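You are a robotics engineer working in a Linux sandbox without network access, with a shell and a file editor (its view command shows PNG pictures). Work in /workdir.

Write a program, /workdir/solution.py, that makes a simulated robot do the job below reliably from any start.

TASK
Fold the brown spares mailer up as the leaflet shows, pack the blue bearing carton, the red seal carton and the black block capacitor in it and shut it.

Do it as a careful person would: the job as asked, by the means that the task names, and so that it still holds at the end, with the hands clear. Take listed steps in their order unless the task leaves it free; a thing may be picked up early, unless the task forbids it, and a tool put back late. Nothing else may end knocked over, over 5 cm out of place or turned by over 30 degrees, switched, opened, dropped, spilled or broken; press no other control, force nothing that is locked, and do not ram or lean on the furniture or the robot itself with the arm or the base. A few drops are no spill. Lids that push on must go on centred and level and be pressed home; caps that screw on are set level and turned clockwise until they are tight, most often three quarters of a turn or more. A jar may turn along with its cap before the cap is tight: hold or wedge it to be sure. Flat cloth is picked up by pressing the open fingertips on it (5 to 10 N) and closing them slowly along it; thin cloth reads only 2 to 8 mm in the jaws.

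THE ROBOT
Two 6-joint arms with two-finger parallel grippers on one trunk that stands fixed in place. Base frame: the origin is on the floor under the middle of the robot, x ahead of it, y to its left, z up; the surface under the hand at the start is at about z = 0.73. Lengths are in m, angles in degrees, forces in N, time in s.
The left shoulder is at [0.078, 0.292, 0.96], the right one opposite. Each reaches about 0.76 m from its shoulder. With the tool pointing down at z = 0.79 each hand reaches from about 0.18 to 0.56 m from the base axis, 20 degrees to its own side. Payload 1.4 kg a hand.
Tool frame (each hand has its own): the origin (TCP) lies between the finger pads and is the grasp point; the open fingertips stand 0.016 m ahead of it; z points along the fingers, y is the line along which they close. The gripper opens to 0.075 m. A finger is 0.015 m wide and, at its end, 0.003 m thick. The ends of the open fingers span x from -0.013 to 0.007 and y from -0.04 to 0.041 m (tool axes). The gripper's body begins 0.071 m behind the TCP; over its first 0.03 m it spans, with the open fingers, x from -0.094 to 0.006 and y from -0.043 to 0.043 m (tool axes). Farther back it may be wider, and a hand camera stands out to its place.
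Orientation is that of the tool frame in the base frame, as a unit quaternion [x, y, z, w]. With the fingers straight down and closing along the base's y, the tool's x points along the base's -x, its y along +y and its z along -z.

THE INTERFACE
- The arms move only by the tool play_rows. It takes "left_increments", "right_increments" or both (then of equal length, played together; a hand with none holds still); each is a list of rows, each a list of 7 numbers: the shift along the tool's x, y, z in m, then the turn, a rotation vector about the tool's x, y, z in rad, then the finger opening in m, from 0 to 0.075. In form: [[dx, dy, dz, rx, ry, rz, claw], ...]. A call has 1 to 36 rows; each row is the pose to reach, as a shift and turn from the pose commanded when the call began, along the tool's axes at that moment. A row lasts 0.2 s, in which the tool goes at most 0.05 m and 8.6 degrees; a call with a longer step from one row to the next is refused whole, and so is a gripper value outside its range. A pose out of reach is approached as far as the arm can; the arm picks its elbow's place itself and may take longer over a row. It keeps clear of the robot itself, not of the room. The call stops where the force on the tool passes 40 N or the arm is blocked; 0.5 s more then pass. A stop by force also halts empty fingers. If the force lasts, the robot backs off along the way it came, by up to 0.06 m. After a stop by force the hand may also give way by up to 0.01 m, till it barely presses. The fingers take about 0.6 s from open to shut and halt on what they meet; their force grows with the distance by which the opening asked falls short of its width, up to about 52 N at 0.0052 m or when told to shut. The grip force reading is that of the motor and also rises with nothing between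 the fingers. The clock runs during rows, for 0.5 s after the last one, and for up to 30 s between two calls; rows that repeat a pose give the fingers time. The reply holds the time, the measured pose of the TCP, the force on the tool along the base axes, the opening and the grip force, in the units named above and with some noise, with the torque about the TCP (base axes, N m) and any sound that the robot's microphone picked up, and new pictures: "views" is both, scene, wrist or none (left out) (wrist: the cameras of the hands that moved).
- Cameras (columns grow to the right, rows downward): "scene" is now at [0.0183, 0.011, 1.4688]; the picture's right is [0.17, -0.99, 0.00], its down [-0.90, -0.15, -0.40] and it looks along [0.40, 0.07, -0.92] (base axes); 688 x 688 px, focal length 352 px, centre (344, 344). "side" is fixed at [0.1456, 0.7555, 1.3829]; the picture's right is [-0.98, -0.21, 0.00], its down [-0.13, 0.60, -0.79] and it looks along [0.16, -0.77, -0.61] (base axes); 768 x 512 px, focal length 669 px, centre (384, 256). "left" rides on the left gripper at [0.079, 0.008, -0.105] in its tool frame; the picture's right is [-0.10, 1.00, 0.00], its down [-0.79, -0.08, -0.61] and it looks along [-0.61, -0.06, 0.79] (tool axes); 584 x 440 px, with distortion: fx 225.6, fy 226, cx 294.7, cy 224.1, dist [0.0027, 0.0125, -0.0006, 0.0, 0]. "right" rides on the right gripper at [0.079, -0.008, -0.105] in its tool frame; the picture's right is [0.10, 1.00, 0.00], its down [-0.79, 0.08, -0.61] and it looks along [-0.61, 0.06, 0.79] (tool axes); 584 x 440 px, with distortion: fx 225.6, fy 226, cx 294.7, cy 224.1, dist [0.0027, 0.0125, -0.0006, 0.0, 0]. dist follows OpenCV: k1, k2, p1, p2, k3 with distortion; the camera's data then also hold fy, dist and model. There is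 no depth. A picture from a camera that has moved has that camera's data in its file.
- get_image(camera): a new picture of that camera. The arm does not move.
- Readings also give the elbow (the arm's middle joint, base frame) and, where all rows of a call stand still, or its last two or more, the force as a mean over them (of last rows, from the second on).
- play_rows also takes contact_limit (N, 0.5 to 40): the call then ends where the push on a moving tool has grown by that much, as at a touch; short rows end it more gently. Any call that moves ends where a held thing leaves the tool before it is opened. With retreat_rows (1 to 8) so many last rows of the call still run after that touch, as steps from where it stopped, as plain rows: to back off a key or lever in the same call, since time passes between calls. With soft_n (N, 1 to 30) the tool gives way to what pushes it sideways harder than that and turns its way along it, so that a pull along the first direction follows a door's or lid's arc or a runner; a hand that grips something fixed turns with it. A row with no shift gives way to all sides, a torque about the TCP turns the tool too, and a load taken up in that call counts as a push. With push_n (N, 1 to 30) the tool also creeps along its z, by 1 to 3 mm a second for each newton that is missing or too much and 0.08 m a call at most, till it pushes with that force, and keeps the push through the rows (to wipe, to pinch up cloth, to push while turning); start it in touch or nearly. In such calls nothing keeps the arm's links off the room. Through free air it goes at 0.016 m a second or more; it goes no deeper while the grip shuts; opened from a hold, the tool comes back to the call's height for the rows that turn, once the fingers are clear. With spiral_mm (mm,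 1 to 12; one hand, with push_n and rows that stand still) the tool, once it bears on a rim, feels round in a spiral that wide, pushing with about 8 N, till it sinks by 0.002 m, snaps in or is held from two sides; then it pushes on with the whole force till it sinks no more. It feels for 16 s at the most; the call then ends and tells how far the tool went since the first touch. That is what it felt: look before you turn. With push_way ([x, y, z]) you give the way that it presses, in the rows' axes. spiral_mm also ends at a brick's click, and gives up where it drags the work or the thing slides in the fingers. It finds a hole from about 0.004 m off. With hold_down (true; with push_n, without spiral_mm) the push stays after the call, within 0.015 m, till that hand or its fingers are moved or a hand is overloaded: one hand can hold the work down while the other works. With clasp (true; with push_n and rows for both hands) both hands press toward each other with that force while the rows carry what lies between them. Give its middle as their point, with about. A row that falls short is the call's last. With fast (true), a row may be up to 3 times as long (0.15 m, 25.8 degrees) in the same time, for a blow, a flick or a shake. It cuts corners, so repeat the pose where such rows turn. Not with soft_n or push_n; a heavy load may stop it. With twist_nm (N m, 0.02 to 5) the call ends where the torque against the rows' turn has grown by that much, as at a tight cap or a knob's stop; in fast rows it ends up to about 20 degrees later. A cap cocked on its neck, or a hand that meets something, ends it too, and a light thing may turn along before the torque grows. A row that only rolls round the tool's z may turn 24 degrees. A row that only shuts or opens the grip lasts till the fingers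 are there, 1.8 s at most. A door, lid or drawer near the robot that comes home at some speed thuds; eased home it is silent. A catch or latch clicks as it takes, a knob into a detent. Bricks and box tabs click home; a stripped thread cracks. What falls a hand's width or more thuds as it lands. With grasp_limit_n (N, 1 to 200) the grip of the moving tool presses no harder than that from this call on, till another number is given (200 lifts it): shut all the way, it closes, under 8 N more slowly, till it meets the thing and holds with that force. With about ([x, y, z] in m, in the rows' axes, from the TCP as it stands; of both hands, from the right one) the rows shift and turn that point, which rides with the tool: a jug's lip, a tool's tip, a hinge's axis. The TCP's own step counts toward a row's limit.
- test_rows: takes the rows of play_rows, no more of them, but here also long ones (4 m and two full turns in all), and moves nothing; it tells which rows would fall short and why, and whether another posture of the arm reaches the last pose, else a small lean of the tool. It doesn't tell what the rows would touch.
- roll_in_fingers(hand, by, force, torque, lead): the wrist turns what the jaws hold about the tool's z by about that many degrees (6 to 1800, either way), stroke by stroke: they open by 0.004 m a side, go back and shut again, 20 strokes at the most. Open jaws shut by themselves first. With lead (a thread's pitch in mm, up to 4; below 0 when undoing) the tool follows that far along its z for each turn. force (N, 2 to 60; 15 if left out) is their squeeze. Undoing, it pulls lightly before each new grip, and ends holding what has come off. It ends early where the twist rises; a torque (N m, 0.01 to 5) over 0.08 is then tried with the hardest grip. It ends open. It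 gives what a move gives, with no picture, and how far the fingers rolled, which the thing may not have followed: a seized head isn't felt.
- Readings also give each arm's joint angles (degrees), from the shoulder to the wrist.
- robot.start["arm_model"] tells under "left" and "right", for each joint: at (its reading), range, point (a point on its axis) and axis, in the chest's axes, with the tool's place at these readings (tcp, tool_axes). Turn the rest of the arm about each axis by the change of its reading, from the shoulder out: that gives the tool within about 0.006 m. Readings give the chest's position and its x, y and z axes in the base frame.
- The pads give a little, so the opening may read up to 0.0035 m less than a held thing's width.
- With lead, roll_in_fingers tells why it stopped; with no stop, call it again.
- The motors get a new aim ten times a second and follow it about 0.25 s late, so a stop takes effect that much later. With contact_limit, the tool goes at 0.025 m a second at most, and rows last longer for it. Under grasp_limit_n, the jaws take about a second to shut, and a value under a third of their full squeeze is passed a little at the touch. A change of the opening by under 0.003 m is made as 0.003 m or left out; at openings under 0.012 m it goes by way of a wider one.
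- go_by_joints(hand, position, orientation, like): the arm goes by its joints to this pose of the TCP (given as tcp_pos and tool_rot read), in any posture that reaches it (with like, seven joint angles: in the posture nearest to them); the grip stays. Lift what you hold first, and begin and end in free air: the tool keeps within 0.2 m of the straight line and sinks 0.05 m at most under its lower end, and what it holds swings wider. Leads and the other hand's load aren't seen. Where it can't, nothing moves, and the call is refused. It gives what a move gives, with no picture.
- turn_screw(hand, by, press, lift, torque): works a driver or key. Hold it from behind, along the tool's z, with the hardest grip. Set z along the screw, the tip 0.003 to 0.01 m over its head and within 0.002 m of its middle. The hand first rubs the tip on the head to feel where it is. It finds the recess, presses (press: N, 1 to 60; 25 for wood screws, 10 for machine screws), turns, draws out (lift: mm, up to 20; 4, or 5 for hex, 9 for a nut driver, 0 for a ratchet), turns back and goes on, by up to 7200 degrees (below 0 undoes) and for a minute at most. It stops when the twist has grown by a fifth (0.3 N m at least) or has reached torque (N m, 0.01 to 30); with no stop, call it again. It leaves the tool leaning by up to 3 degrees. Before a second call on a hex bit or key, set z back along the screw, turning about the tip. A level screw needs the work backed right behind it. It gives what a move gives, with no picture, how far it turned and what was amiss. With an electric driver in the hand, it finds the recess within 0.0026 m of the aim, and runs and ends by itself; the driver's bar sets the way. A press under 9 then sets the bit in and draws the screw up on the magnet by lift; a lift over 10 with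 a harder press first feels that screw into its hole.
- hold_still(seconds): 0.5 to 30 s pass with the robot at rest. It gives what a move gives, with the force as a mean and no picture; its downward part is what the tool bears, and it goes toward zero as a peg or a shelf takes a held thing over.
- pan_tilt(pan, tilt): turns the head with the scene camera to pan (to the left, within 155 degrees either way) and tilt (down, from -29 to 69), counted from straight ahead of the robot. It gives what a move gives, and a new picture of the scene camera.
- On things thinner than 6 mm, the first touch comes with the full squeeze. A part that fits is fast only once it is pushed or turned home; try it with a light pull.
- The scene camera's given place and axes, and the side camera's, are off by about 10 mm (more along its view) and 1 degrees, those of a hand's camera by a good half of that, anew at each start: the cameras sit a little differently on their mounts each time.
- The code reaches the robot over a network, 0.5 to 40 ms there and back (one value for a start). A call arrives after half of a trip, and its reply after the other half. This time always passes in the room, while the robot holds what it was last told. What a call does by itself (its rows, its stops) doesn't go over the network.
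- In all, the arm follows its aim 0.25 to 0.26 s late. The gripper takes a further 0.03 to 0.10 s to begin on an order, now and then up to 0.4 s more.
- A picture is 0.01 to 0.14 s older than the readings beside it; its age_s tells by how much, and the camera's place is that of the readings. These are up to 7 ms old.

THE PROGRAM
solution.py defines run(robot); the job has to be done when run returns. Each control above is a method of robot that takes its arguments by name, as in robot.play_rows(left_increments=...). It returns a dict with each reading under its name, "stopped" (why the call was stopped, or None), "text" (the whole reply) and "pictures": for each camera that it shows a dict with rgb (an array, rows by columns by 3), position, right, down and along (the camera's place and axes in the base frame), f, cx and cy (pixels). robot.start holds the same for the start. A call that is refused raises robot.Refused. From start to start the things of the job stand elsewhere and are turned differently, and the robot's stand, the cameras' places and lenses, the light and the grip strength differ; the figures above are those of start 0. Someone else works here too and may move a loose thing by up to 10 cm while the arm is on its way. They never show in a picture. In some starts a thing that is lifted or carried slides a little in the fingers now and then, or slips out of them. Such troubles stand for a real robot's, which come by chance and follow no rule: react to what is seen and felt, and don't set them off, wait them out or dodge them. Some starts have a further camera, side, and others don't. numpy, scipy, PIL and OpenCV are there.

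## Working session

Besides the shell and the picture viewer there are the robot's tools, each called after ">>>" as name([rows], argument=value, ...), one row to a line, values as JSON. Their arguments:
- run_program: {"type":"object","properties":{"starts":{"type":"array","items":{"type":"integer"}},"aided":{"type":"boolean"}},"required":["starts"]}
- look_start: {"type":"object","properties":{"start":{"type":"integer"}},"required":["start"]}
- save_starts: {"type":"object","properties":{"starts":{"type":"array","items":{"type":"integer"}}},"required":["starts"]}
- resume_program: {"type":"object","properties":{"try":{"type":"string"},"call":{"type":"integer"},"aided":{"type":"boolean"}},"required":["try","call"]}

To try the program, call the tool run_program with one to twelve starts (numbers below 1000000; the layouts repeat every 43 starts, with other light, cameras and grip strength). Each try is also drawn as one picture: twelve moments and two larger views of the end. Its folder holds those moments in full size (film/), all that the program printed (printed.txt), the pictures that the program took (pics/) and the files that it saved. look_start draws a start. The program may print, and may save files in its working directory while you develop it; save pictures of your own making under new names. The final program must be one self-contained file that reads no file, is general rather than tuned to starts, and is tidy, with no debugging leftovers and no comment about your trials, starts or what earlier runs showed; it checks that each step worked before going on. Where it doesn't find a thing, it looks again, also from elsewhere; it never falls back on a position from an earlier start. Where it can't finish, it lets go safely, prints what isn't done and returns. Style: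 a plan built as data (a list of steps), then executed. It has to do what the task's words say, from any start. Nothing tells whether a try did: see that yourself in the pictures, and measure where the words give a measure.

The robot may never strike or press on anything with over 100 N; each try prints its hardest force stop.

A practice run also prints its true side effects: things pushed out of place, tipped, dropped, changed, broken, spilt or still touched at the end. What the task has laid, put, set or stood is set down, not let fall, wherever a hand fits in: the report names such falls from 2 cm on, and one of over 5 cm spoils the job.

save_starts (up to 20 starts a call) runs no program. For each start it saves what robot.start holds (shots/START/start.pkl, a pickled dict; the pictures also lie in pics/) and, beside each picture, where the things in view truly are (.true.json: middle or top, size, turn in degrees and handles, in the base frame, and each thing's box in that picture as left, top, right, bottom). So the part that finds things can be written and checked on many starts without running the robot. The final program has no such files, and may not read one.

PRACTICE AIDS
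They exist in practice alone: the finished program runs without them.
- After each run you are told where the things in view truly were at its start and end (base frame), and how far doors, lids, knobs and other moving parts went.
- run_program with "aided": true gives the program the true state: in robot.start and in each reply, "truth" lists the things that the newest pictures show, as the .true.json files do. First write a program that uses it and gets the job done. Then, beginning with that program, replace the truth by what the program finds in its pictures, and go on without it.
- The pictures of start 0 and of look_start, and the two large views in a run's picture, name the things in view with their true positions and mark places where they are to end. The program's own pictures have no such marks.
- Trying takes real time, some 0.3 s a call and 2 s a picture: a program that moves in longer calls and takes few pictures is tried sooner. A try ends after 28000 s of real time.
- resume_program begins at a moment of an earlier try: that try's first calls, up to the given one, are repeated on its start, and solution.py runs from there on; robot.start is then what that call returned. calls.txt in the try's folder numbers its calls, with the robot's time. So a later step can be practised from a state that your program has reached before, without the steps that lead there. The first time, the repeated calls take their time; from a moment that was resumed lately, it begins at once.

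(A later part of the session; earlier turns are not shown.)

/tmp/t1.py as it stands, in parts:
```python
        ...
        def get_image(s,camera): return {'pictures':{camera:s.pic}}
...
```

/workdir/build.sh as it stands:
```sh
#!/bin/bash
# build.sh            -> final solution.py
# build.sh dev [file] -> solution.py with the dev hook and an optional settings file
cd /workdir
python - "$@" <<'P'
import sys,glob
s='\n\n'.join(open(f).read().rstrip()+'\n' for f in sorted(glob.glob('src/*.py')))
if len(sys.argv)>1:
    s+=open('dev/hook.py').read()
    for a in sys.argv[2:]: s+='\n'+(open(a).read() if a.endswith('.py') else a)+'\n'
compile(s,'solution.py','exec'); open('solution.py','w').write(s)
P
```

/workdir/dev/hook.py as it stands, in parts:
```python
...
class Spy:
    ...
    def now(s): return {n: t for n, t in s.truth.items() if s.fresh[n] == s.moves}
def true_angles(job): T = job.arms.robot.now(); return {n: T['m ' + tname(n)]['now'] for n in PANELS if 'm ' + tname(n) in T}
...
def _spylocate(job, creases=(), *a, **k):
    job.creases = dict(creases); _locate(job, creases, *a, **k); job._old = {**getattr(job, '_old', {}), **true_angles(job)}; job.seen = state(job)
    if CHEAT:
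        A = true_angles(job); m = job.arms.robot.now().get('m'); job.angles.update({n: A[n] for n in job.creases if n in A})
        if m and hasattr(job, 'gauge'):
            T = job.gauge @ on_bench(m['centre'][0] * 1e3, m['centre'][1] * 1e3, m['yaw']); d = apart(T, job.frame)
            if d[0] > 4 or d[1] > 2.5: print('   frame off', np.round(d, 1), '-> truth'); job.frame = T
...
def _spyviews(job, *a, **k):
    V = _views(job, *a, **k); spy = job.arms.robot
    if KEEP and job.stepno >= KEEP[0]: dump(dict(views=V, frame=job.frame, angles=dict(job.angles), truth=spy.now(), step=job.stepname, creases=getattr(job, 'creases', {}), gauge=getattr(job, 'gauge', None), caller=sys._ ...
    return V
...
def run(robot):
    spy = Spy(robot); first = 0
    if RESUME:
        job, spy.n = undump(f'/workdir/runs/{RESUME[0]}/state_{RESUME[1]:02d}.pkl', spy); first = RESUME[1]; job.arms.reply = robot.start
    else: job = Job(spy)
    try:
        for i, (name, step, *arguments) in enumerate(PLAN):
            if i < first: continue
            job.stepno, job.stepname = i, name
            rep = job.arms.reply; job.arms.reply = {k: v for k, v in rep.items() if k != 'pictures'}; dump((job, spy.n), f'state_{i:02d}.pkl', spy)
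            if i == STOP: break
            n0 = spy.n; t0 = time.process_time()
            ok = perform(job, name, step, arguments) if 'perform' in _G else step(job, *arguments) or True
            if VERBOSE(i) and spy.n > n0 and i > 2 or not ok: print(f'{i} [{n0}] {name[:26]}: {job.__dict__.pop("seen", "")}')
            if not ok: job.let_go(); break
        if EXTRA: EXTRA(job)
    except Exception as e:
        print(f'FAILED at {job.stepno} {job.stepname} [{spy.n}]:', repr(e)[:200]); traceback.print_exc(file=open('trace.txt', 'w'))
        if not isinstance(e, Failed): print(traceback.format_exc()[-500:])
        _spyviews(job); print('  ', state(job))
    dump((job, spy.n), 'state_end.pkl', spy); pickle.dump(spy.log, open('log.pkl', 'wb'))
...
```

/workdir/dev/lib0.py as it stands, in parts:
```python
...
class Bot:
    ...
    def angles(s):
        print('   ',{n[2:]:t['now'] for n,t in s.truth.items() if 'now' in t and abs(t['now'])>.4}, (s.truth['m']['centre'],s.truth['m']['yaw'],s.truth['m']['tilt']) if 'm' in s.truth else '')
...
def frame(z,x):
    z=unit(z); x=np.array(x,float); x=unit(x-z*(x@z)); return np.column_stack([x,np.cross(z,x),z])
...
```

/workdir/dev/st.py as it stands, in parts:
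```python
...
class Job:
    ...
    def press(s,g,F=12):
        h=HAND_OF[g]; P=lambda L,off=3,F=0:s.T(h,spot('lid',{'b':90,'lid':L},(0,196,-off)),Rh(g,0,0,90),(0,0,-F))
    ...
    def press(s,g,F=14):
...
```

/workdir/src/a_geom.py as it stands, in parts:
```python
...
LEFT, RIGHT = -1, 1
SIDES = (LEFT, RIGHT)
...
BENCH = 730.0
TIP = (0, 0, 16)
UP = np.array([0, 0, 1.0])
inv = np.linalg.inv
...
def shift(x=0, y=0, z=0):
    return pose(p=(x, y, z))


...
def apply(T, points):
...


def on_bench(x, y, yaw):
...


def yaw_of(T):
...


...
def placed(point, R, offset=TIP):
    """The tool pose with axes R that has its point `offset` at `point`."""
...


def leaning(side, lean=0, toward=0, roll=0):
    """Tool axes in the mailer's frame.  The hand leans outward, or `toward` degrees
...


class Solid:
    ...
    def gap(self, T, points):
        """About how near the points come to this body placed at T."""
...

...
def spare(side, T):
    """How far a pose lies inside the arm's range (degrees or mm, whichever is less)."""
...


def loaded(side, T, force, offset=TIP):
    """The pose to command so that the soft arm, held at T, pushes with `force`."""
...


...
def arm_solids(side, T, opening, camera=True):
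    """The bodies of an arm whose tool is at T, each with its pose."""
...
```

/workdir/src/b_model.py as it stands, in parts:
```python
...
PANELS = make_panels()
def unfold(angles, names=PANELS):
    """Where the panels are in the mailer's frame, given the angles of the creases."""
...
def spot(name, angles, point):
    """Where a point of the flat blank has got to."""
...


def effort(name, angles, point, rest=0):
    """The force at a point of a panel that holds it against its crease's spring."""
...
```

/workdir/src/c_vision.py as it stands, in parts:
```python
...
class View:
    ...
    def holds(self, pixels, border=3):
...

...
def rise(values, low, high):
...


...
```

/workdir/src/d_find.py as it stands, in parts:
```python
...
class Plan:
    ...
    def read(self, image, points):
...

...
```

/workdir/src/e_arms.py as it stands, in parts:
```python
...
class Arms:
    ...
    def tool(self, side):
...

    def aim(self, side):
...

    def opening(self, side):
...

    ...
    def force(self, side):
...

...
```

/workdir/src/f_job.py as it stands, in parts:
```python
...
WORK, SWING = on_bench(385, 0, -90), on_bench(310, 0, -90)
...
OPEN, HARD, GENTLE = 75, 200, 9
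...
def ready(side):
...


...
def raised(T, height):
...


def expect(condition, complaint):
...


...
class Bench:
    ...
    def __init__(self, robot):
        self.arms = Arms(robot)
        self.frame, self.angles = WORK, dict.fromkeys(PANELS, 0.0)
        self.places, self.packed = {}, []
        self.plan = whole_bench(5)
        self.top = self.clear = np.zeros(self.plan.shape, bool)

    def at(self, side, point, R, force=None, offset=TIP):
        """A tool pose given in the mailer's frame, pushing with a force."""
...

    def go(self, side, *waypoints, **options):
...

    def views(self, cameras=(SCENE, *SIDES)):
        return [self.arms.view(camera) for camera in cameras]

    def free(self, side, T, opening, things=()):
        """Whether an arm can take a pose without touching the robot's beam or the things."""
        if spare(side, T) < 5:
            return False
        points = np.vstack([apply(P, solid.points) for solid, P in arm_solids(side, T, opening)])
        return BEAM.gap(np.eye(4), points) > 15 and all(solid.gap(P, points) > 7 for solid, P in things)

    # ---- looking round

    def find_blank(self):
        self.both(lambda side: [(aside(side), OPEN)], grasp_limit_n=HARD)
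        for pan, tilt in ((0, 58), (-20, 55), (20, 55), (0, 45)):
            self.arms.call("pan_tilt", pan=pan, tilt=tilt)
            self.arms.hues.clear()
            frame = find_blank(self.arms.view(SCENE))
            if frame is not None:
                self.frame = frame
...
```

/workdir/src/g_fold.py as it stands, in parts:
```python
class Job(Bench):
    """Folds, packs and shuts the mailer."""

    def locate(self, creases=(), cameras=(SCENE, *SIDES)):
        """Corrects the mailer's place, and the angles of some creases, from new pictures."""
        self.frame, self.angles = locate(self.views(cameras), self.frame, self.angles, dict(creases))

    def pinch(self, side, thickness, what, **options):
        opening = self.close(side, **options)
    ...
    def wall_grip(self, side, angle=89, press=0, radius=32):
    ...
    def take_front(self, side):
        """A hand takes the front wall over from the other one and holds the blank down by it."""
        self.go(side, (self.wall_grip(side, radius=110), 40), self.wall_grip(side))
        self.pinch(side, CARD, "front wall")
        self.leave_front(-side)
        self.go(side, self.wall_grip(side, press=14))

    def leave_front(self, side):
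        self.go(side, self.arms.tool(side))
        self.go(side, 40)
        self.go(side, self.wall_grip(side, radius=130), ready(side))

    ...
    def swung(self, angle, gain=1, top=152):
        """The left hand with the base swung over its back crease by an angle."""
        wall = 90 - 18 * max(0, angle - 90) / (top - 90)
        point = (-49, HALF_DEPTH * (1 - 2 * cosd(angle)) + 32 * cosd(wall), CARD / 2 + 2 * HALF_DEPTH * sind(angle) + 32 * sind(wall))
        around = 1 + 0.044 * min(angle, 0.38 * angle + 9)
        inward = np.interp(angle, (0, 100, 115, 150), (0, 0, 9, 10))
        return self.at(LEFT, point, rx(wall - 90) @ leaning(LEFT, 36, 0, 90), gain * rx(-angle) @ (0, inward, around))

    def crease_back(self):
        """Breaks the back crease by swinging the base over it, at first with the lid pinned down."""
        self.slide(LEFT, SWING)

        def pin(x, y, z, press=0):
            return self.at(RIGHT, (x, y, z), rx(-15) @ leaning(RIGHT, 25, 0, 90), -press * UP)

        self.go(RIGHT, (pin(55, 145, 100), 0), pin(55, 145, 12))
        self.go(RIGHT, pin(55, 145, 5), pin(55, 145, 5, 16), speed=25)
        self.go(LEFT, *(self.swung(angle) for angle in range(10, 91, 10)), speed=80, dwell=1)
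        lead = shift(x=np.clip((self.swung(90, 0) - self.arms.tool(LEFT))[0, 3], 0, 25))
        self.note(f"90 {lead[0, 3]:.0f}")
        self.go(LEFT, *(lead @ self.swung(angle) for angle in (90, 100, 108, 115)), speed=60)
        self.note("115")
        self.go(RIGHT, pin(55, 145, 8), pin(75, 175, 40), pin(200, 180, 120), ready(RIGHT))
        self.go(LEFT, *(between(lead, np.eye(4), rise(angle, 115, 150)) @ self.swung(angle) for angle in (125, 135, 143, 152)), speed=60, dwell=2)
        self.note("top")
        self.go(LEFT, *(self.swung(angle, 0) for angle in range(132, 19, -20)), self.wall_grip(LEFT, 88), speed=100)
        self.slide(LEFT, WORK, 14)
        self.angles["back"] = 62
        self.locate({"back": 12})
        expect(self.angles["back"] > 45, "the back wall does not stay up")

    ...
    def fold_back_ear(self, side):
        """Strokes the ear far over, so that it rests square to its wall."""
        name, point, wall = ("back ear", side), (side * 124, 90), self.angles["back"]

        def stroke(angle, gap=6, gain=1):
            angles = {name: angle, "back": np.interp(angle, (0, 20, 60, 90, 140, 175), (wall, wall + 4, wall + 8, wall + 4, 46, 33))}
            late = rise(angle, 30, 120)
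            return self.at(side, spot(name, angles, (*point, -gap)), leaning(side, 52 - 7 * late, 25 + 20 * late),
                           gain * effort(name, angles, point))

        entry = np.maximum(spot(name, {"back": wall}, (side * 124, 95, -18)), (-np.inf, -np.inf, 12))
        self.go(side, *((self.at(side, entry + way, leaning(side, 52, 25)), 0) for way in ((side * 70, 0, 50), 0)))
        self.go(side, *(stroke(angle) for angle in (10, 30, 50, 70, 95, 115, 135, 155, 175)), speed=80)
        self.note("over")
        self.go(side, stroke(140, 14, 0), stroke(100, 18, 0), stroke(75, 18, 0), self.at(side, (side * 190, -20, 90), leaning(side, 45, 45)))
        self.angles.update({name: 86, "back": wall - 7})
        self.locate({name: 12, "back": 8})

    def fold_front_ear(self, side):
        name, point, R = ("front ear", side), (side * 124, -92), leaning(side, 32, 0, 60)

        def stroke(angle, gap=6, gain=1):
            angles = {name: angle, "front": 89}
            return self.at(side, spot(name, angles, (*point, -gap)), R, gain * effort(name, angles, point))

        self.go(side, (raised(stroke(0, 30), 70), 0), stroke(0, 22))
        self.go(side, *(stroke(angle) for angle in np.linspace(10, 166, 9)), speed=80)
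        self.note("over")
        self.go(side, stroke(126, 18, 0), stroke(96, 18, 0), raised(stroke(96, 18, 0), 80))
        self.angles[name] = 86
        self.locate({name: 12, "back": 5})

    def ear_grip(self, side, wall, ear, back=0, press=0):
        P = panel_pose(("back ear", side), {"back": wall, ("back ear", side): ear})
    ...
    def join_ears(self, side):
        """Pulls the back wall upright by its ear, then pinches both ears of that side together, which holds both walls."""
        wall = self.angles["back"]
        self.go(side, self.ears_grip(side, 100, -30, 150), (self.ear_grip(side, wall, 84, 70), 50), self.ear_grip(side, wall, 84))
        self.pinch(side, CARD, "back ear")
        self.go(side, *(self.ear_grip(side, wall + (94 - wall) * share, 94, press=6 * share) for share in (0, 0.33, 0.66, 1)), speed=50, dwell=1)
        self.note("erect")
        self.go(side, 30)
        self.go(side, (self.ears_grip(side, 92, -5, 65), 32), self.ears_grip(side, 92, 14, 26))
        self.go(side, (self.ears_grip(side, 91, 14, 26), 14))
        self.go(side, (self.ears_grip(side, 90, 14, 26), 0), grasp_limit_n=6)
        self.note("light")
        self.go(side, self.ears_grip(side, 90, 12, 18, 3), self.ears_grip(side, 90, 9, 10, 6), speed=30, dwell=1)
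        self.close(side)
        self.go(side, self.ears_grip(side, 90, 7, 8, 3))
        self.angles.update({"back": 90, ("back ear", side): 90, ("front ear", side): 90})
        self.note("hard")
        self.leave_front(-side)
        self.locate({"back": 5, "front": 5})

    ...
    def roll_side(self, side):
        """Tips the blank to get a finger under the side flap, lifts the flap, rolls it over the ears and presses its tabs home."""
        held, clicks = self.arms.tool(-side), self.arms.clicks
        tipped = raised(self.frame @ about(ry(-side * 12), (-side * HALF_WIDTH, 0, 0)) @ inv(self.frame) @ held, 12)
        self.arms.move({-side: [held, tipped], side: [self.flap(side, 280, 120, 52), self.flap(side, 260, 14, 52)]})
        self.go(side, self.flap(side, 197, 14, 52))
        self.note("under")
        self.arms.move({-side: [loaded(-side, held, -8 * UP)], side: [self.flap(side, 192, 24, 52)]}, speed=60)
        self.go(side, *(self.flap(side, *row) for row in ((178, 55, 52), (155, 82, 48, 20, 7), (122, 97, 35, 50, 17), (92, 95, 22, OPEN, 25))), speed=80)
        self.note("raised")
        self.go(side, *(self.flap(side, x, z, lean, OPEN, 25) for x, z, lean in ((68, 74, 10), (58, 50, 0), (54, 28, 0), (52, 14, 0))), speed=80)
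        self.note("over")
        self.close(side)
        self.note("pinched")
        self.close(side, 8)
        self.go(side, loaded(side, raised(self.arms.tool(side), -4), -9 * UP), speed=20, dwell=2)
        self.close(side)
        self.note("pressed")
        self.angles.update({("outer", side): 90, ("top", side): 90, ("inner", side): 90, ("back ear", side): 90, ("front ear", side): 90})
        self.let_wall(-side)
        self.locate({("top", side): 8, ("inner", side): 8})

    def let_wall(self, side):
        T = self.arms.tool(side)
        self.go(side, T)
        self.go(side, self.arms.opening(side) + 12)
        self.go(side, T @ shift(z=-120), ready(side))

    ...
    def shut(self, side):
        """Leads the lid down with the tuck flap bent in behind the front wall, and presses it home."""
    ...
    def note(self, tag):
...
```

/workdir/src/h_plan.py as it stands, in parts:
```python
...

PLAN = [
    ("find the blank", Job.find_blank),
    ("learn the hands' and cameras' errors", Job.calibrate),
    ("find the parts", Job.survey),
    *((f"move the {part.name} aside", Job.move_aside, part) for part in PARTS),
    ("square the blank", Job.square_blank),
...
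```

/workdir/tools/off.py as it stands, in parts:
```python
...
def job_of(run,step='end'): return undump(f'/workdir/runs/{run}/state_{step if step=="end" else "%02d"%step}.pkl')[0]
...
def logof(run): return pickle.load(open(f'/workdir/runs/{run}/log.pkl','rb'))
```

```bash
cd /workdir; python - <<'P'
s=open('src/f_job.py').read()
s=s.replace('''    def views(self, cameras''','''    def press(self, side, force):
        """Bears down with a force, going by what is felt."""
        for _ in range(3):
            missing = force - self.arms.force(side)[2]
            if abs(missing) > 2.5:
                self.go(side, loaded(side, self.arms.aim(side), -missing * UP), dwell=1)

    def views(self, cameras''')
s=s.replace("self.places, self.packed = {}, []","self.places, self.packed, self.holds = {}, [], {}")
s=s.replace('''    # ---- looking round
''','''    def withdraw(self, side):
        """A hand lets go and backs away."""
        T = self.arms.tool(side)
        self.holds.pop(side, None)
        self.go(side, (T, self.arms.opening(side)), may_stop=True)
        self.go(side, min(self.arms.opening(side) + 14, OPEN), grasp_limit_n=HARD, may_stop=True)
        if T[2, 3] < BENCH + 170:
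            self.go(side, raised(T @ shift(z=-80), 30), speed=100, may_stop=True)
        self.go(side, ready(side), may_stop=True)

    def recover(self):
        for side in SIDES:
            if side not in self.holds:
                self.withdraw(side)

    def let_go(self):
        for side in SIDES:
            self.withdraw(side)

    # ---- looking round
''')
open('src/f_job.py','w').write(s)
s=open('src/g_fold.py').read()
s=s.replace('''        self.go(side, self.wall_grip(side, press=14))
''','''        self.go(side, self.wall_grip(side, press=12))
        self.holds[side] = "front"
''')
s=s.replace('''    def leave_front(self, side):
''','''    def leave_front(self, side):
        self.holds.pop(side, None)
''')
s=s.replace("(0, 100, 115, 150), (0, 0, 9, 10))","(0, 50, 100, 115, 150), (0, 4, 3, 9, 10))")
s=s.replace('''        self.angles["back"] = 62
        self.locate({"back": 12})''','''        self.angles["back"] = 62
        self.press(LEFT, HOLD)
        self.locate({"back": 12, "lid": 6})''')
s=s.replace('''        name, point, wall = ("back ear", side), (side * 124, 90), self.angles["back"]
''','''        self.press(-side, HOLD)
        name, point, wall = ("back ear", side), (side * 124, 90), self.angles["back"]
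''')
s=s.replace('''        self.locate({name: 12, "back": 8})
''','''        self.locate({name: 12, "back": 8})
        expect(self.angles[name] > 75, "the ear does not stay in")
''')
s=s.replace('''        self.locate({name: 12, "back": 5})
''','''        self.locate({name: 12, "back": 5})
        expect(self.angles[name] > 75, "the ear does not stay in")
''')
s=s.replace('''        self.frame, self.angles = locate(self.views(cameras), self.frame, self.angles, dict(creases))''',
'''        loose = {name: 2.5 for name in PANELS if PANELS[name].parent}
        self.frame, self.angles = locate(self.views(cameras), self.frame, self.angles, {**loose, **dict(creases)})''')
s=s.replace('''class Job(Bench):''','''HOLD = 22


class Job(Bench):''')
s=s.replace('''        self.note("hard")
''','''        self.note("hard")
        self.holds[side] = "ears"
''')
s=s.replace('''        self.let_wall(-side)
        self.locate({("top", side): 8, ("inner", side): 8})
''','''        expect(self.arms.clicks > clicks, "the tabs did not click")
        self.holds[side] = "wall"
        self.let_wall(-side)
        self.locate({("top", side): 8, ("inner", side): 8})
''')
s=s.replace('''    def let_wall(self, side):
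''','''    def let_wall(self, side):
        self.holds.pop(side, None)
''')
open('src/g_fold.py','w').write(s)
s=open('src/h_plan.py').read()
s=s[:s.index('def run')]+'''def perform(job, name, step, arguments):
    """Does a step, trying again where it fails.  Returns whether it is done."""
    for _ in range(TRIES):
        try:
            step(job, *arguments)
            return True
        except Failed as failure:
            print(f"{name}: {failure}")
            job.recover()
    return False


def run(robot):
    job = Job(robot)
    for number, (name, step, *arguments) in enumerate(PLAN):
        if not perform(job, name, step, arguments):
            job.let_go()
            print("Not done:", "; ".join(entry[0] for entry in PLAN[number:]))
            return
    print("The mailer is folded, packed and shut.")
'''
s=s.replace("PLAN = [","TRIES = 3\nPLAN = [")
open('src/h_plan.py','w').write(s)
s=open('dev/hook.py').read()
s=s.replace("job.angles.update({n: A[n] for n in job.creases if n in A})","job.angles.update(A)")
s=s.replace("    else: job = Job(spy)","    else: job = Job(spy)\n    for k, v in Job(spy).__dict__.items(): job.__dict__.setdefault(k, v)")
s=s.replace("if not ok: job.let_go(); break","if not ok: _spyviews(job); break")
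s+='''
_perform = perform
def perform(job, name, step, arguments):
    global TRIES
    TRIES = 3 if RETRY(job.stepno) else 1
    if TRIES == 1:
        step(job, *arguments); return True
    return _perform(job, name, step, arguments)
RETRY = lambda i: i < 7 or PLAN[i][0].startswith(('fold the right back', 'fold the left back', 'fold the right front', 'fold the left front', 'pack'))
'''
open('dev/hook.py','w').write(s)
P
./build.sh dev "CHEAT=True"
```

```text
(no output)
```

>>> run_program(starts=[29,31], aided=true)

```text
start 29: the program ran to its end; ended at 280 s after 202 calls; force stops 1, the hardest at 50 N; side effects: pk mailer left front ear is still touched; pk mailer left back ear is still touched; pk mailer right inner is still touched; pk mailer right dust is still touched; picture: runs/066_start29/film.png
truly, at the start (base frame, m): brown spares mailer middle [0.42, -0.002, 0.731], turned -89.0 degrees; blue bearing carton middle [0.528, 0.243, 0.738], turned 72.0 degrees; brown spares mailer inside top [0.424, -0.002, 0.733], turned -89.0 degrees; red seal carton middle [0.53, 0.33, 0.74], turned -118.0 degrees; black block capacitor middle [0.648, -0.285, 0.739], turned 131.0 degrees; brown spares mailer right front ear middle [0.341, -0.116, 0.731], turned to -0.0 degrees (shut 90.0, open 0.0); brown spares mailer right wall top middle [0.424, -0.161, 0.731], turned to -0.0 degrees (shut 90.0, open 0.0); brown spares mailer right outer wall middle [0.423, -0.127, 0.731], turned to -0.0 degrees (shut 90.0, open 0.0); brown spares mailer right inner wall middle [0.425, -0.195, 0.731], turned to -0.0 degrees (shut 90.0, open 0.0); brown spares mailer right back ear middle [0.504, -0.112, 0.731], turned to 0.0 degrees (shut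 90.0, open 0.0); brown spares mailer front wall middle [0.337, -0.004, 0.731], turned to 0.0 degrees (shut 90.0, open 0.0); brown spares mailer back wall middle [0.503, 0.001, 0.731], turned to -0.0 degrees (shut 90.0, open 0.0); brown spares mailer right lid wing middle [0.587, -0.102, 0.731], turned to 0.0 degrees (shut 90.0, open 0.0); large former block middle [0.42, 0.49, 0.736], turned -8.0 degrees; brown spares mailer left front ear middle [0.335, 0.109, 0.731], turned to -0.0 degrees (shut 90.0, open 0.0); brown spares mailer lid middle [0.584, 0.003, 0.731], turned to -0.0 degrees (shut 90.0, open 0.0)
truly, at the end (base frame, m): brown spares mailer middle [0.4, 0.033, 0.732], turned -81.0 degrees; blue bearing carton middle [0.528, 0.243, 0.738], turned 72.0 degrees; brown spares mailer inside top [0.404, 0.034, 0.733], turned -81.0 degrees; red seal carton middle [0.53, 0.33, 0.74], turned -118.0 degrees; black block capacitor middle [0.589, -0.284, 0.739], turned 180.0 degrees; brown spares mailer left front ear middle [0.357, 0.116, 0.762], turned to 92.7 degrees (shut 90.0, open 0.0); brown spares mailer left back ear middle [0.415, 0.125, 0.762], turned to 92.6 degrees (shut 90.0, open 0.0); brown spares mailer right wall top middle [0.422, -0.103, 0.776], turned to 95.3 degrees (shut 90.0, open 0.0); brown spares mailer left outer wall middle [0.38, 0.156, 0.732], turned to 0.6 degrees (shut 90.0, open 0.0); brown spares mailer right inner wall middle [0.417, -0.073, 0.788], turned to 23.5 degrees (shut 90.0, open 0.0); brown spares mailer right outer wall middle [0.419, -0.083, 0.752], turned to 41.4 degrees (shut 90.0, open 0.0); brown spares mailer left wall top middle [0.375, 0.191, 0.733], turned to 1.2 degrees (shut 90.0, open 0.0); brown spares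 mailer right front ear middle [0.386, -0.061, 0.762], turned to 88.6 degrees (shut 90.0, open 0.0); brown spares mailer right lid wing middle [0.466, -0.063, 0.844], turned to -0.4 degrees (shut 90.0, open 0.0); brown spares mailer right back ear middle [0.443, -0.052, 0.762], turned to 87.1 degrees (shut 90.0, open 0.0); brown spares mailer front wall middle [0.349, 0.025, 0.763], turned to 88.9 degrees (shut 90.0, open 0.0)
truly, parts that move: brown spares mailer right front ear turns from 90 (shut) to 0 (open) degrees: -0 at the start, -0 to 171.9 on the way, 88.6 at the end; brown spares mailer right wall top turns from 90 (shut) to 0 (open) degrees: -0 at the start, -0 to 95.3 on the way, 95.3 at the end; brown spares mailer right outer wall turns from 90 (shut) to 0 (open) degrees: -0 at the start, -0 to 50.8 on the way, 41.4 at the end; brown spares mailer right inner wall turns from 90 (shut) to 0 (open) degrees: -0 at the start, -0 to 23.5 on the way, 23.5 at the end; brown spares mailer right back ear turns from 90 (shut) to 0 (open) degrees: 0 at the start, 0 to 170.1 on the way, 87.1 at the end; brown spares mailer front wall turns from 90 (shut) to 0 (open) degrees: 0 at the start, -28.9 to 90.4 on the way, 88.9 at the end; brown spares mailer back wall turns from 90 (shut) to 0 (open) degrees: -0 at the start, -0 to 139.2 on the way, 89.9 at the end; brown spares mailer right lid wing turns from 90 (shut) to 0 (open) degrees: 0 at the start, -0.4 to 0.4 on the way, -0.4 at the end
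5 [36] move the black block capac: 
   flat 420,-9,-90/420,-2,-89
   flat 381,-3,-88/381,3,-87
   flat 375,-2,-88/375,4,-87
6 [45] square the blank: 
   [73] gripped:  l74.9[-1,-1,19] r70.3[0,0,17]
   [79] 9: front14  l74.9[-2,-2,20] r67.7[1,-3,18]
   [81] gripped:  l65.3[0,-1,13] r67.3[1,-1,17]
   [87] 28: front48  l56.4[0,0,19] r74.9[1,-3,21]
   [93] third:  l56.4[-1,-1,18] r37.3[0,3,10]
7 [65] raise the front wall: 
8 [101] hold the front wall: 
   [113] 90 25: front56 back18 lid27 t45 l2.3[2,-10,6] r0.0[0,1,13]
   [115] 115: front-15 back115 lid0 t115 l2.3[-2,-3,4] r0.0[0,1,15]
   [118] top: front-29 back139 lid6 oL-5 t140 l2.3[-3,5,20]
9 [107] raise the back wall: 387,-4,-90/385,3,-89 back64/63 lid4/6
   [128] over: beR82  l2.6[-3,-3,25] r0.0[3,0,2]
fold the right back ear: the ear does not stay in
   [139] over: back33 beR170  l2.3[-3,-2,23]
10 [125] fold the right back ear: 394,7,-85/393,14,-85 back53/51 beR90/86
   [146] over: feR172  l2.3[-2,-1,24]
11 [143] fold the right front ear: 390,8,-85/393,14,-85 back51/51 feR92/87
12 [150] change hands: 
   [162] over: back36 beL166  r2.3[1,0,22]
13 [156] fold the left back ear: 394,8,-86/393,14,-85 back51/50 beL88 feR97/87
   [169] over: feL172 beL84  l0.0[-2,2,1] r2.3[1,0,22]
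14 [166] fold the left front ear: 391,7,-86/393,14,-85 back50/50 feL91/88
   [177] erect: back88 beL93  l2.0[1,-3,8] r2.3[1,-1,23]
   [182] light: back70 beL89  l2.3[0,1,0] r2.3[0,-1,23]
   [186] hard: back90  l2.3[-2,-4,14] r2.3[0,0,22]
15 [173] join the left ears: 395,5,-85/393,14,-85 front91/89 back90/90
   [195] under: oL5 t11 l2.3[0,0,0]
   [198] raised: oL1 oR51 tR15 iR22  l2.6[-8,-3,15] r73.3[16,1,5]
   [199] STOP stopped in row 6 (right hand): the force on the tool passed its limit at 50 N (the readings are from
FAILED at 16 roll the right side wall [199]: Failed('stopped in row 6 (right hand): the force on the tool passed its limit at 50 N (the readings are from after the stop); the commanded pose is now the measured one')
   395,5,-85/400,33,-81 front89/89 back90 oR-2/41 tR0/95 iR0/24

start 31: the program ran to its end; ended at 281 s after 190 calls; force stops 1, the hardest at 46 N; side effects: none; picture: runs/066_start31/film.png
truly, at the start (base frame, m): brown spares mailer middle [0.39, 0.012, 0.731], turned 73.0 degrees; blue bearing carton middle [0.295, 0.384, 0.738], turned 135.0 degrees; brown spares mailer inside top [0.386, 0.014, 0.733], turned 73.0 degrees; red seal carton middle [0.305, 0.294, 0.74], turned -173.0 degrees; black block capacitor middle [0.391, -0.312, 0.739], turned 51.0 degrees; brown spares mailer left back ear middle [0.279, -0.071, 0.731], turned to 0.0 degrees (shut 90.0, open 0.0); brown spares mailer left outer wall middle [0.353, -0.107, 0.731], turned to -0.0 degrees (shut 90.0, open 0.0); brown spares mailer left wall top middle [0.343, -0.14, 0.731], turned to -0.0 degrees (shut 90.0, open 0.0); brown spares mailer left inner wall middle [0.333, -0.173, 0.731], turned to -0.0 degrees (shut 90.0, open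 0.0); brown spares mailer left lid wing middle [0.202, -0.04, 0.731], turned to 0.0 degrees (shut 90.0, open 0.0); brown spares mailer left front ear middle [0.435, -0.119, 0.731], turned to -0.0 degrees (shut 90.0, open 0.0); brown spares mailer back wall middle [0.31, 0.037, 0.731], turned to -0.0 degrees (shut 90.0, open 0.0); brown spares mailer lid middle [0.233, 0.061, 0.731], turned to -0.0 degrees (shut 90.0, open 0.0); brown spares mailer front wall middle [0.469, -0.012, 0.731], turned to 0.0 degrees (shut 90.0, open 0.0); brown spares mailer right lid wing middle [0.264, 0.161, 0.731], turned to 0.0 degrees (shut 90.0, open 0.0); brown spares mailer right back ear middle [0.345, 0.144, 0.731], turned to 0.0 degrees (shut 90.0, open 0.0)
truly, at the end (base frame, m): brown spares mailer middle [0.319, -0.007, 0.732], turned -86.0 degrees; blue bearing carton middle [0.295, 0.384, 0.738], turned 135.0 degrees; brown spares mailer inside top [0.323, -0.006, 0.733], turned -86.0 degrees; red seal carton middle [0.462, 0.366, 0.74], turned -80.0 degrees; black block capacitor middle [0.5, -0.311, 0.739], turned -6.0 degrees; brown spares mailer right front ear middle [0.246, -0.125, 0.732], turned to 0.0 degrees (shut 90.0, open 0.0); brown spares mailer left front ear middle [0.229, 0.1, 0.732], turned to 0.0 degrees (shut 90.0, open 0.0); brown spares mailer front wall middle [0.236, -0.013, 0.732], turned to 0.0 degrees (shut 90.0, open 0.0); brown spares mailer right outer wall middle [0.328, -0.131, 0.732], turned to 0.0 degrees (shut 90.0, open 0.0); brown spares mailer left outer wall middle [0.31, 0.118, 0.732], turned to 0.0 degrees (shut 90.0, open 0.0); brown spares mailer right wall top middle [0.331, -0.166, 0.732], turned to -0.1 degrees (shut 90.0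, open 0.0); brown spares mailer left wall top middle [0.307, 0.153, 0.732], turned to -0.1 degrees (shut 90.0, open 0.0); brown spares mailer right inner wall middle [0.333, -0.2, 0.732], turned to 0.1 degrees (shut 90.0, open 0.0); brown spares mailer left inner wall middle [0.304, 0.187, 0.732], turned to 0.1 degrees (shut 90.0, open 0.0); brown spares mailer right back ear middle [0.409, -0.113, 0.732], turned to 0.1 degrees (shut 90.0, open 0.0); brown spares mailer left back ear middle [0.392, 0.112, 0.732], turned to 0.1 degrees (shut 90.0, open 0.0)
truly, parts that move: brown spares mailer left back ear turns from 90 (shut) to 0 (open) degrees: 0 at the start, 0 to 0.1 on the way, 0.1 at the end; brown spares mailer left outer wall turns from 90 (shut) to 0 (open) degrees: -0 at the start, -0 to -0 on the way, 0 at the end; brown spares mailer left wall top turns from 90 (shut) to 0 (open) degrees: -0 at the start, -0.1 to 0.1 on the way, -0.1 at the end; brown spares mailer left inner wall turns from 90 (shut) to 0 (open) degrees: -0 at the start, -0 to 0.1 on the way, 0.1 at the end; brown spares mailer left lid wing turns from 90 (shut) to 0 (open) degrees: 0 at the start, 0 to 0.1 on the way, 0.1 at the end; brown spares mailer left front ear turns from 90 (shut) to 0 (open) degrees: -0 at the start, -0 to -0 on the way, 0 at the end; brown spares mailer back wall turns from 90 (shut) to 0 (open) degrees: -0 at the start, -0 to -0 on the way, -0 at the end; brown spares mailer lid turns from 90 (shut) to 0 (open) degrees: -0 at the start, -0 to -0 on the way, 0 at the end
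4 [36] move the red seal carton a: 
5 [45] move the black block capac: 
   flat 395,13,72/390,12,73
   flat 372,-44,17/364,-46,18
   [69] STOP stopped in row 20 (left hand): the force on the tool passed its limit at 46 N (the readings are from
square the blank: stopped in row 20 (left hand): the force on the tool passed its limit at 46 N (the readings are from after the stop); the commanded pose is now the measured one
   flat 309,-83,-30/302,-86,-30
   flat 329,-37,-66/321,-39,-66
   flat 323,-18,-79/316,-20,-78
   flat 324,-9,-83/316,-10,-83
   flat 324,-7,-85/316,-8,-85
   flat 324,-6,-85/316,-8,-85
   flat 324,-6,-85/316,-7,-85
   flat 324,-6,-86/316,-7,-85
square the blank: the blank does not stay where it is dragged
   flat 323,-6,-86/316,-7,-86
   flat 324,-5,-86/316,-7,-86
   flat 324,-5,-86/316,-7,-86
   flat 324,-6,-86/316,-7,-86
6 [54] square the blank: 
   [179] REACH left  row 6 (row 6: the arm would meet the robot's body; short by 0.006 m and 1.0 degrees)
   [181] gripped:  l74.9[-2,1,10] r64.2[2,-1,22]
   [183] REACH left  row 1 (row 1: the arm would meet the robot's body; short by 0.011 m and 2.0 degrees)
   [187] 9:  l74.9[-3,1,10] r37.2[1,-2,0]
FAILED at 7 raise the front wall [187]: Failed("the front wall's edge slipped from the fingers")
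   324,-6,-86/319,-7,-86
```

```bash
cd /workdir; python - <<'P'
exec(open('/workdir/tools/off.py').read())
j=job_of('066_start31',6)
for n,nm,kw,r in logof('066_start31'):
    if nm=='play_rows' and 57<n<100 and 'left_increments' in kw and 'right_increments' in kw and r['left_tcp_pos'][2]<.78:
        j.arms.reply=r; print(n,len(kw['left_increments']),*[apply(j.arms.tool(g),TIP) for g in SIDES],*[j.arms.force(g) for g in SIDES])
P
cat > dev/x.py <<'P'
def EXTRA(job):
    side=RIGHT; job.press(-side,HOLD); spy=job.arms.robot
    name,point,wall=("back ear",side),(side*124,90),job.angles["back"]
    def stroke(angle,gap=6,gain=1):
        angles={name:angle,"back":np.interp(angle,(0,20,60,90,140,175),(wall,wall+4,wall+8,wall+4,46,33))}; late=rise(angle,30,120)
        return job.at(side,spot(name,angles,(*point,-gap)),leaning(side,52-7*late,25+20*late),gain*effort(name,angles,point))
    def tell(tag):
        spy.get_image(camera='scene'); A=true_angles(job); m=spy.now()['m']; F=job.gauge@on_bench(m['centre'][0]*1e3,m['centre'][1]*1e3,m['yaw']); job.views([side])
        print(tag,[round(A.get(k,-99)) for k in('back',name,'lid',('wing',1))],F[:2,3].round(),round(yaw_of(F)),*[apply(inv(F),apply(job.arms.tool(g),TIP)).round() for g in SIDES],*[(F[:3,:3].T@job.arms.force(g)).round() for g in SIDES])
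    entry=np.maximum(spot(name,{"back":wall},(side*124,95,-18)),(-np.inf,-np.inf,12)); tell('start')
    job.go(side,*((job.at(side,entry+way,leaning(side,52,25)),0) for way in((side*70,0,50),0))); tell('entry')
    for a in(10,30,50,70,95,115,135,155): job.go(side,stroke(a),speed=80); tell(a)
P
./build.sh dev "CHEAT=True" "RESUME=('066_start29',10)" "STOP=10" dev/x.py
```

```text
59 15 [334.6  95.9 739.9] [455.8 -70.4 742.6] [-0.6  0.3  0.1] [-0.7  0.1  0.4]
60 3 [334.4  99.5 731.5] [452.1 -73.3 732.7] [-0.7  2.4 11.9] [-0.5 -2.   8.8]
61 16 [417.6  41.8 732.3] [ 293.7 -112.6  733.5] [-2.6  5.   9.1] [ 5.8 -2.5 10.5]
67 18 [343.9 199.5 741.3] [556.9  13.  741.9] [-0.9 -0.3  1.1] [ 0.5  0.6 -0.2]
68 5 [344.6 202.5 731.6] [551.6  10.7 732. ] [1.1 0.6 5.5] [-4.2 -3.3 12.2]
69 29 [511.2 123.9 730. ] [ 454.8 -182.   732.9] [-0.2  2.7  7.7] [-0.3 -0.6 -0.1]
82 14 [300.3  14.9 741.7] [ 473.6 -181.4  740.5] [-0.2 -0.8  0.3] [-1.  -0.1  0.4]
83 3 [299.1  19.2 732.1] [ 469.  -184.3  731. ] [ 0.3  2.6 10. ] [-0.5 -1.1  8.4]
84 14 [399.4  57.  732. ] [ 306.5 -198.3  731.4] [-3.8  0.9  6.5] [ 0.8  0.1 -0.9]
90 14 [381.8  46.8 740.2] [ 404.  -215.9  740.6] [-0.6  0.3  0.6] [-0.7 -0.5  0.9]
91 3 [380.3  50.3 731.8] [ 402.5 -219.7  731. ] [-0.1  1.7  8. ] [-0.9 -1.1  5.4]
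92 8 [396.5  60.1 731.6] [ 331.5 -198.8  731.7] [-3.3  1.7  9.6] [ 5.8 -4.1 11.4]
98 14 [286.9 167.3 737.5] [414.5 -61.7 741.3] [0.3 0.4 1.2] [-0.6  0.4  1.8]
99 3 [286.3 168.9 731.1] [410.9 -64.8 732.7] [ 0.7  5.4 18.8] [-0.4 -2.3 11.3]
```

>>> resume_program(try="066_start29", call=125, aided=true)

```text
start 29: the program ran to its end; ended at 198 s after 29 calls; force stops 0; side effects: pk mailer front is still touched; pk mailer right back ear is still touched; picture: runs/067_start29/film.png
truly, at the start (base frame, m): brown spares mailer middle [0.42, -0.002, 0.731], turned -89.0 degrees; blue bearing carton middle [0.528, 0.243, 0.738], turned 72.0 degrees; brown spares mailer inside top [0.424, -0.002, 0.733], turned -89.0 degrees; red seal carton middle [0.53, 0.33, 0.74], turned -118.0 degrees; black block capacitor middle [0.648, -0.285, 0.739], turned 131.0 degrees; brown spares mailer right front ear middle [0.341, -0.116, 0.731], turned to -0.0 degrees (shut 90.0, open 0.0); brown spares mailer right wall top middle [0.424, -0.161, 0.731], turned to -0.0 degrees (shut 90.0, open 0.0); brown spares mailer right outer wall middle [0.423, -0.127, 0.731], turned to -0.0 degrees (shut 90.0, open 0.0); brown spares mailer right inner wall middle [0.425, -0.195, 0.731], turned to -0.0 degrees (shut 90.0, open 0.0); brown spares mailer right back ear middle [0.504, -0.112, 0.731], turned to 0.0 degrees (shut 90.0, open 0.0); brown spares mailer front wall middle [0.337, -0.004, 0.731], turned to 0.0 degrees (shut 90.0, open 0.0); brown spares mailer back wall middle [0.503, 0.001, 0.731], turned to -0.0 degrees (shut 90.0, open 0.0); brown spares mailer right lid wing middle [0.587, -0.102, 0.731], turned to 0.0 degrees (shut 90.0, open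 0.0); large former block middle [0.42, 0.49, 0.736], turned -8.0 degrees; brown spares mailer left front ear middle [0.335, 0.109, 0.731], turned to -0.0 degrees (shut 90.0, open 0.0); brown spares mailer lid middle [0.584, 0.003, 0.731], turned to -0.0 degrees (shut 90.0, open 0.0)
truly, at the end (base frame, m): brown spares mailer middle [0.396, 0.016, 0.731], turned -82.0 degrees; blue bearing carton middle [0.528, 0.243, 0.738], turned 72.0 degrees; brown spares mailer inside top [0.4, 0.017, 0.733], turned -82.0 degrees; red seal carton middle [0.53, 0.33, 0.74], turned -118.0 degrees; black block capacitor middle [0.589, -0.284, 0.739], turned 180.0 degrees; brown spares mailer right back ear middle [0.451, -0.067, 0.768], turned to 88.9 degrees (shut 90.0, open 0.0); brown spares mailer left front ear middle [0.329, 0.121, 0.762], turned to 0.0 degrees (shut 90.0, open 0.0); brown spares mailer front wall middle [0.344, 0.009, 0.763], turned to 88.1 degrees (shut 90.0, open 0.0); brown spares mailer right outer wall middle [0.413, -0.108, 0.732], turned to 0.3 degrees (shut 90.0, open 0.0); brown spares mailer right lid wing middle [0.498, -0.076, 0.838], turned to 6.0 degrees (shut 90.0, open 0.0); brown spares mailer right wall top middle [0.418, -0.142, 0.732], turned to -0.0 degrees (shut 90.0, open 0.0); brown spares mailer left outer wall middle [0.379, 0.14, 0.732], turned to 0.3 degrees (shut 90.0, open 0.0); brown spares mailer right front ear middle [0.36, -0.102, 0.762], turned to 0.1 degrees (shut 90.0, open 0.0); brown spares mailer back wall middle [0.46, 0.025, 0.76], turned to 65.9 degrees (shut 90.0, open 0.0); brown spares mailer right inner wall middle [0.423, -0.176, 0.732], turned to -0.0 degrees (shut 90.0, open 0.0); brown spares mailer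 left wall top middle [0.374, 0.175, 0.732], turned to -0.0 degrees (shut 90.0, open 0.0)
truly, parts that move: brown spares mailer right front ear turns from 90 (shut) to 0 (open) degrees: -0 at the start, -0 to 0.1 on the way, 0.1 at the end; brown spares mailer right wall top turns from 90 (shut) to 0 (open) degrees: -0 at the start, -0 to -0 on the way, -0 at the end; brown spares mailer right outer wall turns from 90 (shut) to 0 (open) degrees: -0 at the start, -0 to 0.3 on the way, 0.3 at the end; brown spares mailer right inner wall turns from 90 (shut) to 0 (open) degrees: -0 at the start, -0 to -0 on the way, -0 at the end; brown spares mailer right back ear turns from 90 (shut) to 0 (open) degrees: 0 at the start, 0 to 88.9 on the way, 88.9 at the end; brown spares mailer front wall turns from 90 (shut) to 0 (open) degrees: 0 at the start, -28.9 to 90.4 on the way, 88.1 at the end; brown spares mailer back wall turns from 90 (shut) to 0 (open) degrees: -0 at the start, -0 to 139.2 on the way, 65.9 at the end; brown spares mailer right lid wing turns from 90 (shut) to 0 (open) degrees: 0 at the start, 0 to 6 on the way, 6 at the end
start [63, -99, 6, -99] [385.  -3.] -90 [-55. -55.  29.] [ 266. -116.  201.] [ 2. -2. 22.] [0. 0. 1.]
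entry [63, 0, -99, 0] [385.  -3.] -90 [-55. -55.  29.] [125.  88.  33.] [ 1. -2. 21.] [ 0. -1.  0.]
10 [-99, 7, -99, 0] [385.  -3.] -90 [-55. -55.  29.] [125.  71.  38.] [-0. -3. 23.] [-1.  1.  1.]
30 [-99, 14, -99, 0] [385.  -3.] -90 [-55. -55.  29.] [124.  55.  42.] [-0. -1. 23.] [ 1.  2. -1.]
50 [-99, 31, -99, 0] [385.  -3.] -90 [-55. -55.  29.] [120.  45.  44.] [-1. -1. 23.] [2. 1. 0.]
70 [-99, 51, -99, 0] [385.  -3.] -90 [-55. -55.  29.] [110.  38.  47.] [ 1. -2. 22.] [ 2.  2. -0.]
95 [-99, 52, -99, 2] [389.   1.] -88 [-53. -56.  29.] [110.  36.  47.] [-0. -1. 22.] [ 7.  1. -1.]
115 [-99, 49, -99, 2] [394.   7.] -84 [-53. -57.  29.] [114.  32.  45.] [-2. -1. 21.] [10.  0. -0.]
135 [-99, 47, -99, 4] [397.  11.] -82 [-53. -57.  29.] [115.  39.  42.] [-3. -1. 21.] [12. -1.  1.]
155 [66, 89, -99, 6] [396.  10.] -83 [-53. -57.  29.] [92. 54. 39.] [-4. -2. 25.] [ 3. -1.  1.]
```

```bash
cd /workdir; cat >> tools/off.py <<'P'
def dense(n,step=4):
    p=PANELS[n]; xs=np.mgrid[p.outline[:,0].min():p.outline[:,0].max()+1:step,p.outline[:,1].min():p.outline[:,1].max()+1:step].reshape(2,-1).T
    xs=np.c_[xs,np.zeros(len(xs))]; xs=xs[(xs@p.solid.planes[:,:3].T+p.solid.planes[:,3]).max(1)<=0.01]; return np.vstack([xs,p.rim[:,0]])
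DENSE={n:dense(n,8) for n in PANELS}
def cloud(angles,names,frame=WORK): return np.vstack([apply(frame@P,DENSE[n]) for n,P in unfold(angles,names).items()])
def clear(side,T,opening,pts,skip=()): return min(s.gap(Q,pts) for i,(s,Q) in enumerate(arm_solids(side,T,opening)[:12]) if i not in skip)-1.5
def floor_gap(side,T,opening,skip=(0,3)): return min(apply(Q,s.corners)[:,2].min() for i,(s,Q) in enumerate(arm_solids(side,T,opening)[:12]) if i not in skip)-BENCH
P
cat > /tmp/s.py <<'P'
exec(open('/workdir/tools/off.py').read())
side=RIGHT; name=("back ear",side); point=(124,90)
ph=[(0,(50,63,72)),(20,(65,83)),(50,(70,88)),(80,(62,88)),(110,(50,75)),(140,(40,58)),(170,(30,42))]
res={}
for a,ws in ph:
    C=[]
    for w in ws:
        A={name:a,'back':w,'front':89,'lid':3}
        C.append((spot(name,A,(*point,-6-12*(a==0))),cloud(A,[('wing',1),'lid','back','front',('front ear',1)]),cloud(A,[name])))
    for o in product(range(25,70,10),range(0,81,15),range(-90,91,30)):
        R=leaning(side,*o); v=[]
        for p,pts,ear in C:
            T=WORK@placed(p,R)
            if spare(side,T)<8: v.append(-99); break
            v.append(min(clear(side,T,0,pts,(0,3)),floor_gap(side,T,0)-3,clear(side,T,0,ear,(0,3))+12))
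        res[a,o]=min(v)
    best=sorted([(round(v),o) for (aa,o),v in res.items() if aa==a],reverse=True); print(a,best[:7],'now',[(round(res[a,o]),o) for o in((55,30,0),(45,45,0))])
for rng in ([0,20,50,80],[50,80,110],[110,140,170]):
    print(rng,sorted([(round(min(res[a,o] for a in rng)),o) for (aa,o) in res if aa==0],reverse=True)[:6])
P
python /tmp/s.py
```

```text
0 [(18, (55, 0, 0)), (16, (55, 15, 0)), (16, (35, 0, -90)), (15, (35, 15, -90)), (14, (55, 30, 0)), (14, (55, 30, -30)), (14, (45, 60, -60))] now [(14, (55, 30, 0)), (5, (45, 45, 0))]
20 [(24, (65, 0, 0)), (23, (65, 15, 0)), (23, (55, 15, 0)), (23, (55, 15, -30)), (23, (55, 0, 0)), (22, (65, 45, -30)), (22, (65, 30, 0))] now [(18, (55, 30, 0)), (5, (45, 45, 0))]
50 [(25, (65, 30, -30)), (24, (65, 0, 0)), (24, (55, 30, -30)), (23, (65, 45, -30)), (23, (65, 30, 0)), (23, (55, 45, -30)), (23, (55, 45, -60))] now [(15, (55, 30, 0)), (1, (45, 45, 0))]
80 [(29, (65, 30, -30)), (25, (55, 45, -30)), (24, (45, 45, 90)), (23, (55, 60, 0)), (23, (35, 75, 90)), (22, (65, 45, -30)), (22, (55, 30, 90))] now [(5, (55, 30, 0)), (-2, (45, 45, 0))]
110 [(29, (35, 45, 90)), (28, (45, 75, 0)), (27, (45, 60, 0)), (27, (35, 60, 90)), (27, (25, 60, 90)), (26, (55, 60, 0)), (26, (55, 45, 0))] now [(7, (55, 30, 0)), (13, (45, 45, 0))]
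140 [(32, (35, 75, -30)), (32, (25, 75, 90)), (31, (35, 75, 0)), (31, (25, 60, 90)), (30, (35, 75, 30)), (30, (35, 60, -30)), (29, (35, 60, 30))] now [(14, (55, 30, 0)), (24, (45, 45, 0))]
170 [(28, (35, 75, 90)), (26, (25, 75, 90)), (26, (25, 75, 60)), (26, (25, 60, 60)), (25, (35, 75, 60)), (25, (35, 75, -60)), (25, (35, 60, 60))] now [(-2, (55, 30, 0)), (1, (45, 45, 0))]
[0, 20, 50, 80] [(14, (55, 30, -30)), (14, (45, 60, -60)), (14, (45, 45, -30)), (14, (45, 45, -60)), (13, (45, 30, -60)), (12, (55, 45, 0))]
[50, 80, 110] [(23, (55, 45, -30)), (20, (65, 30, -30)), (19, (65, 45, -30)), (19, (55, 60, 0)), (19, (45, 45, 90)), (19, (45, 45, -60))]
[110, 140, 170] [(26, (25, 75, 90)), (24, (35, 75, 90)), (24, (35, 60, 90)), (23, (25, 60, 90)), (22, (35, 60, 60)), (22, (35, 60, -60))]
```

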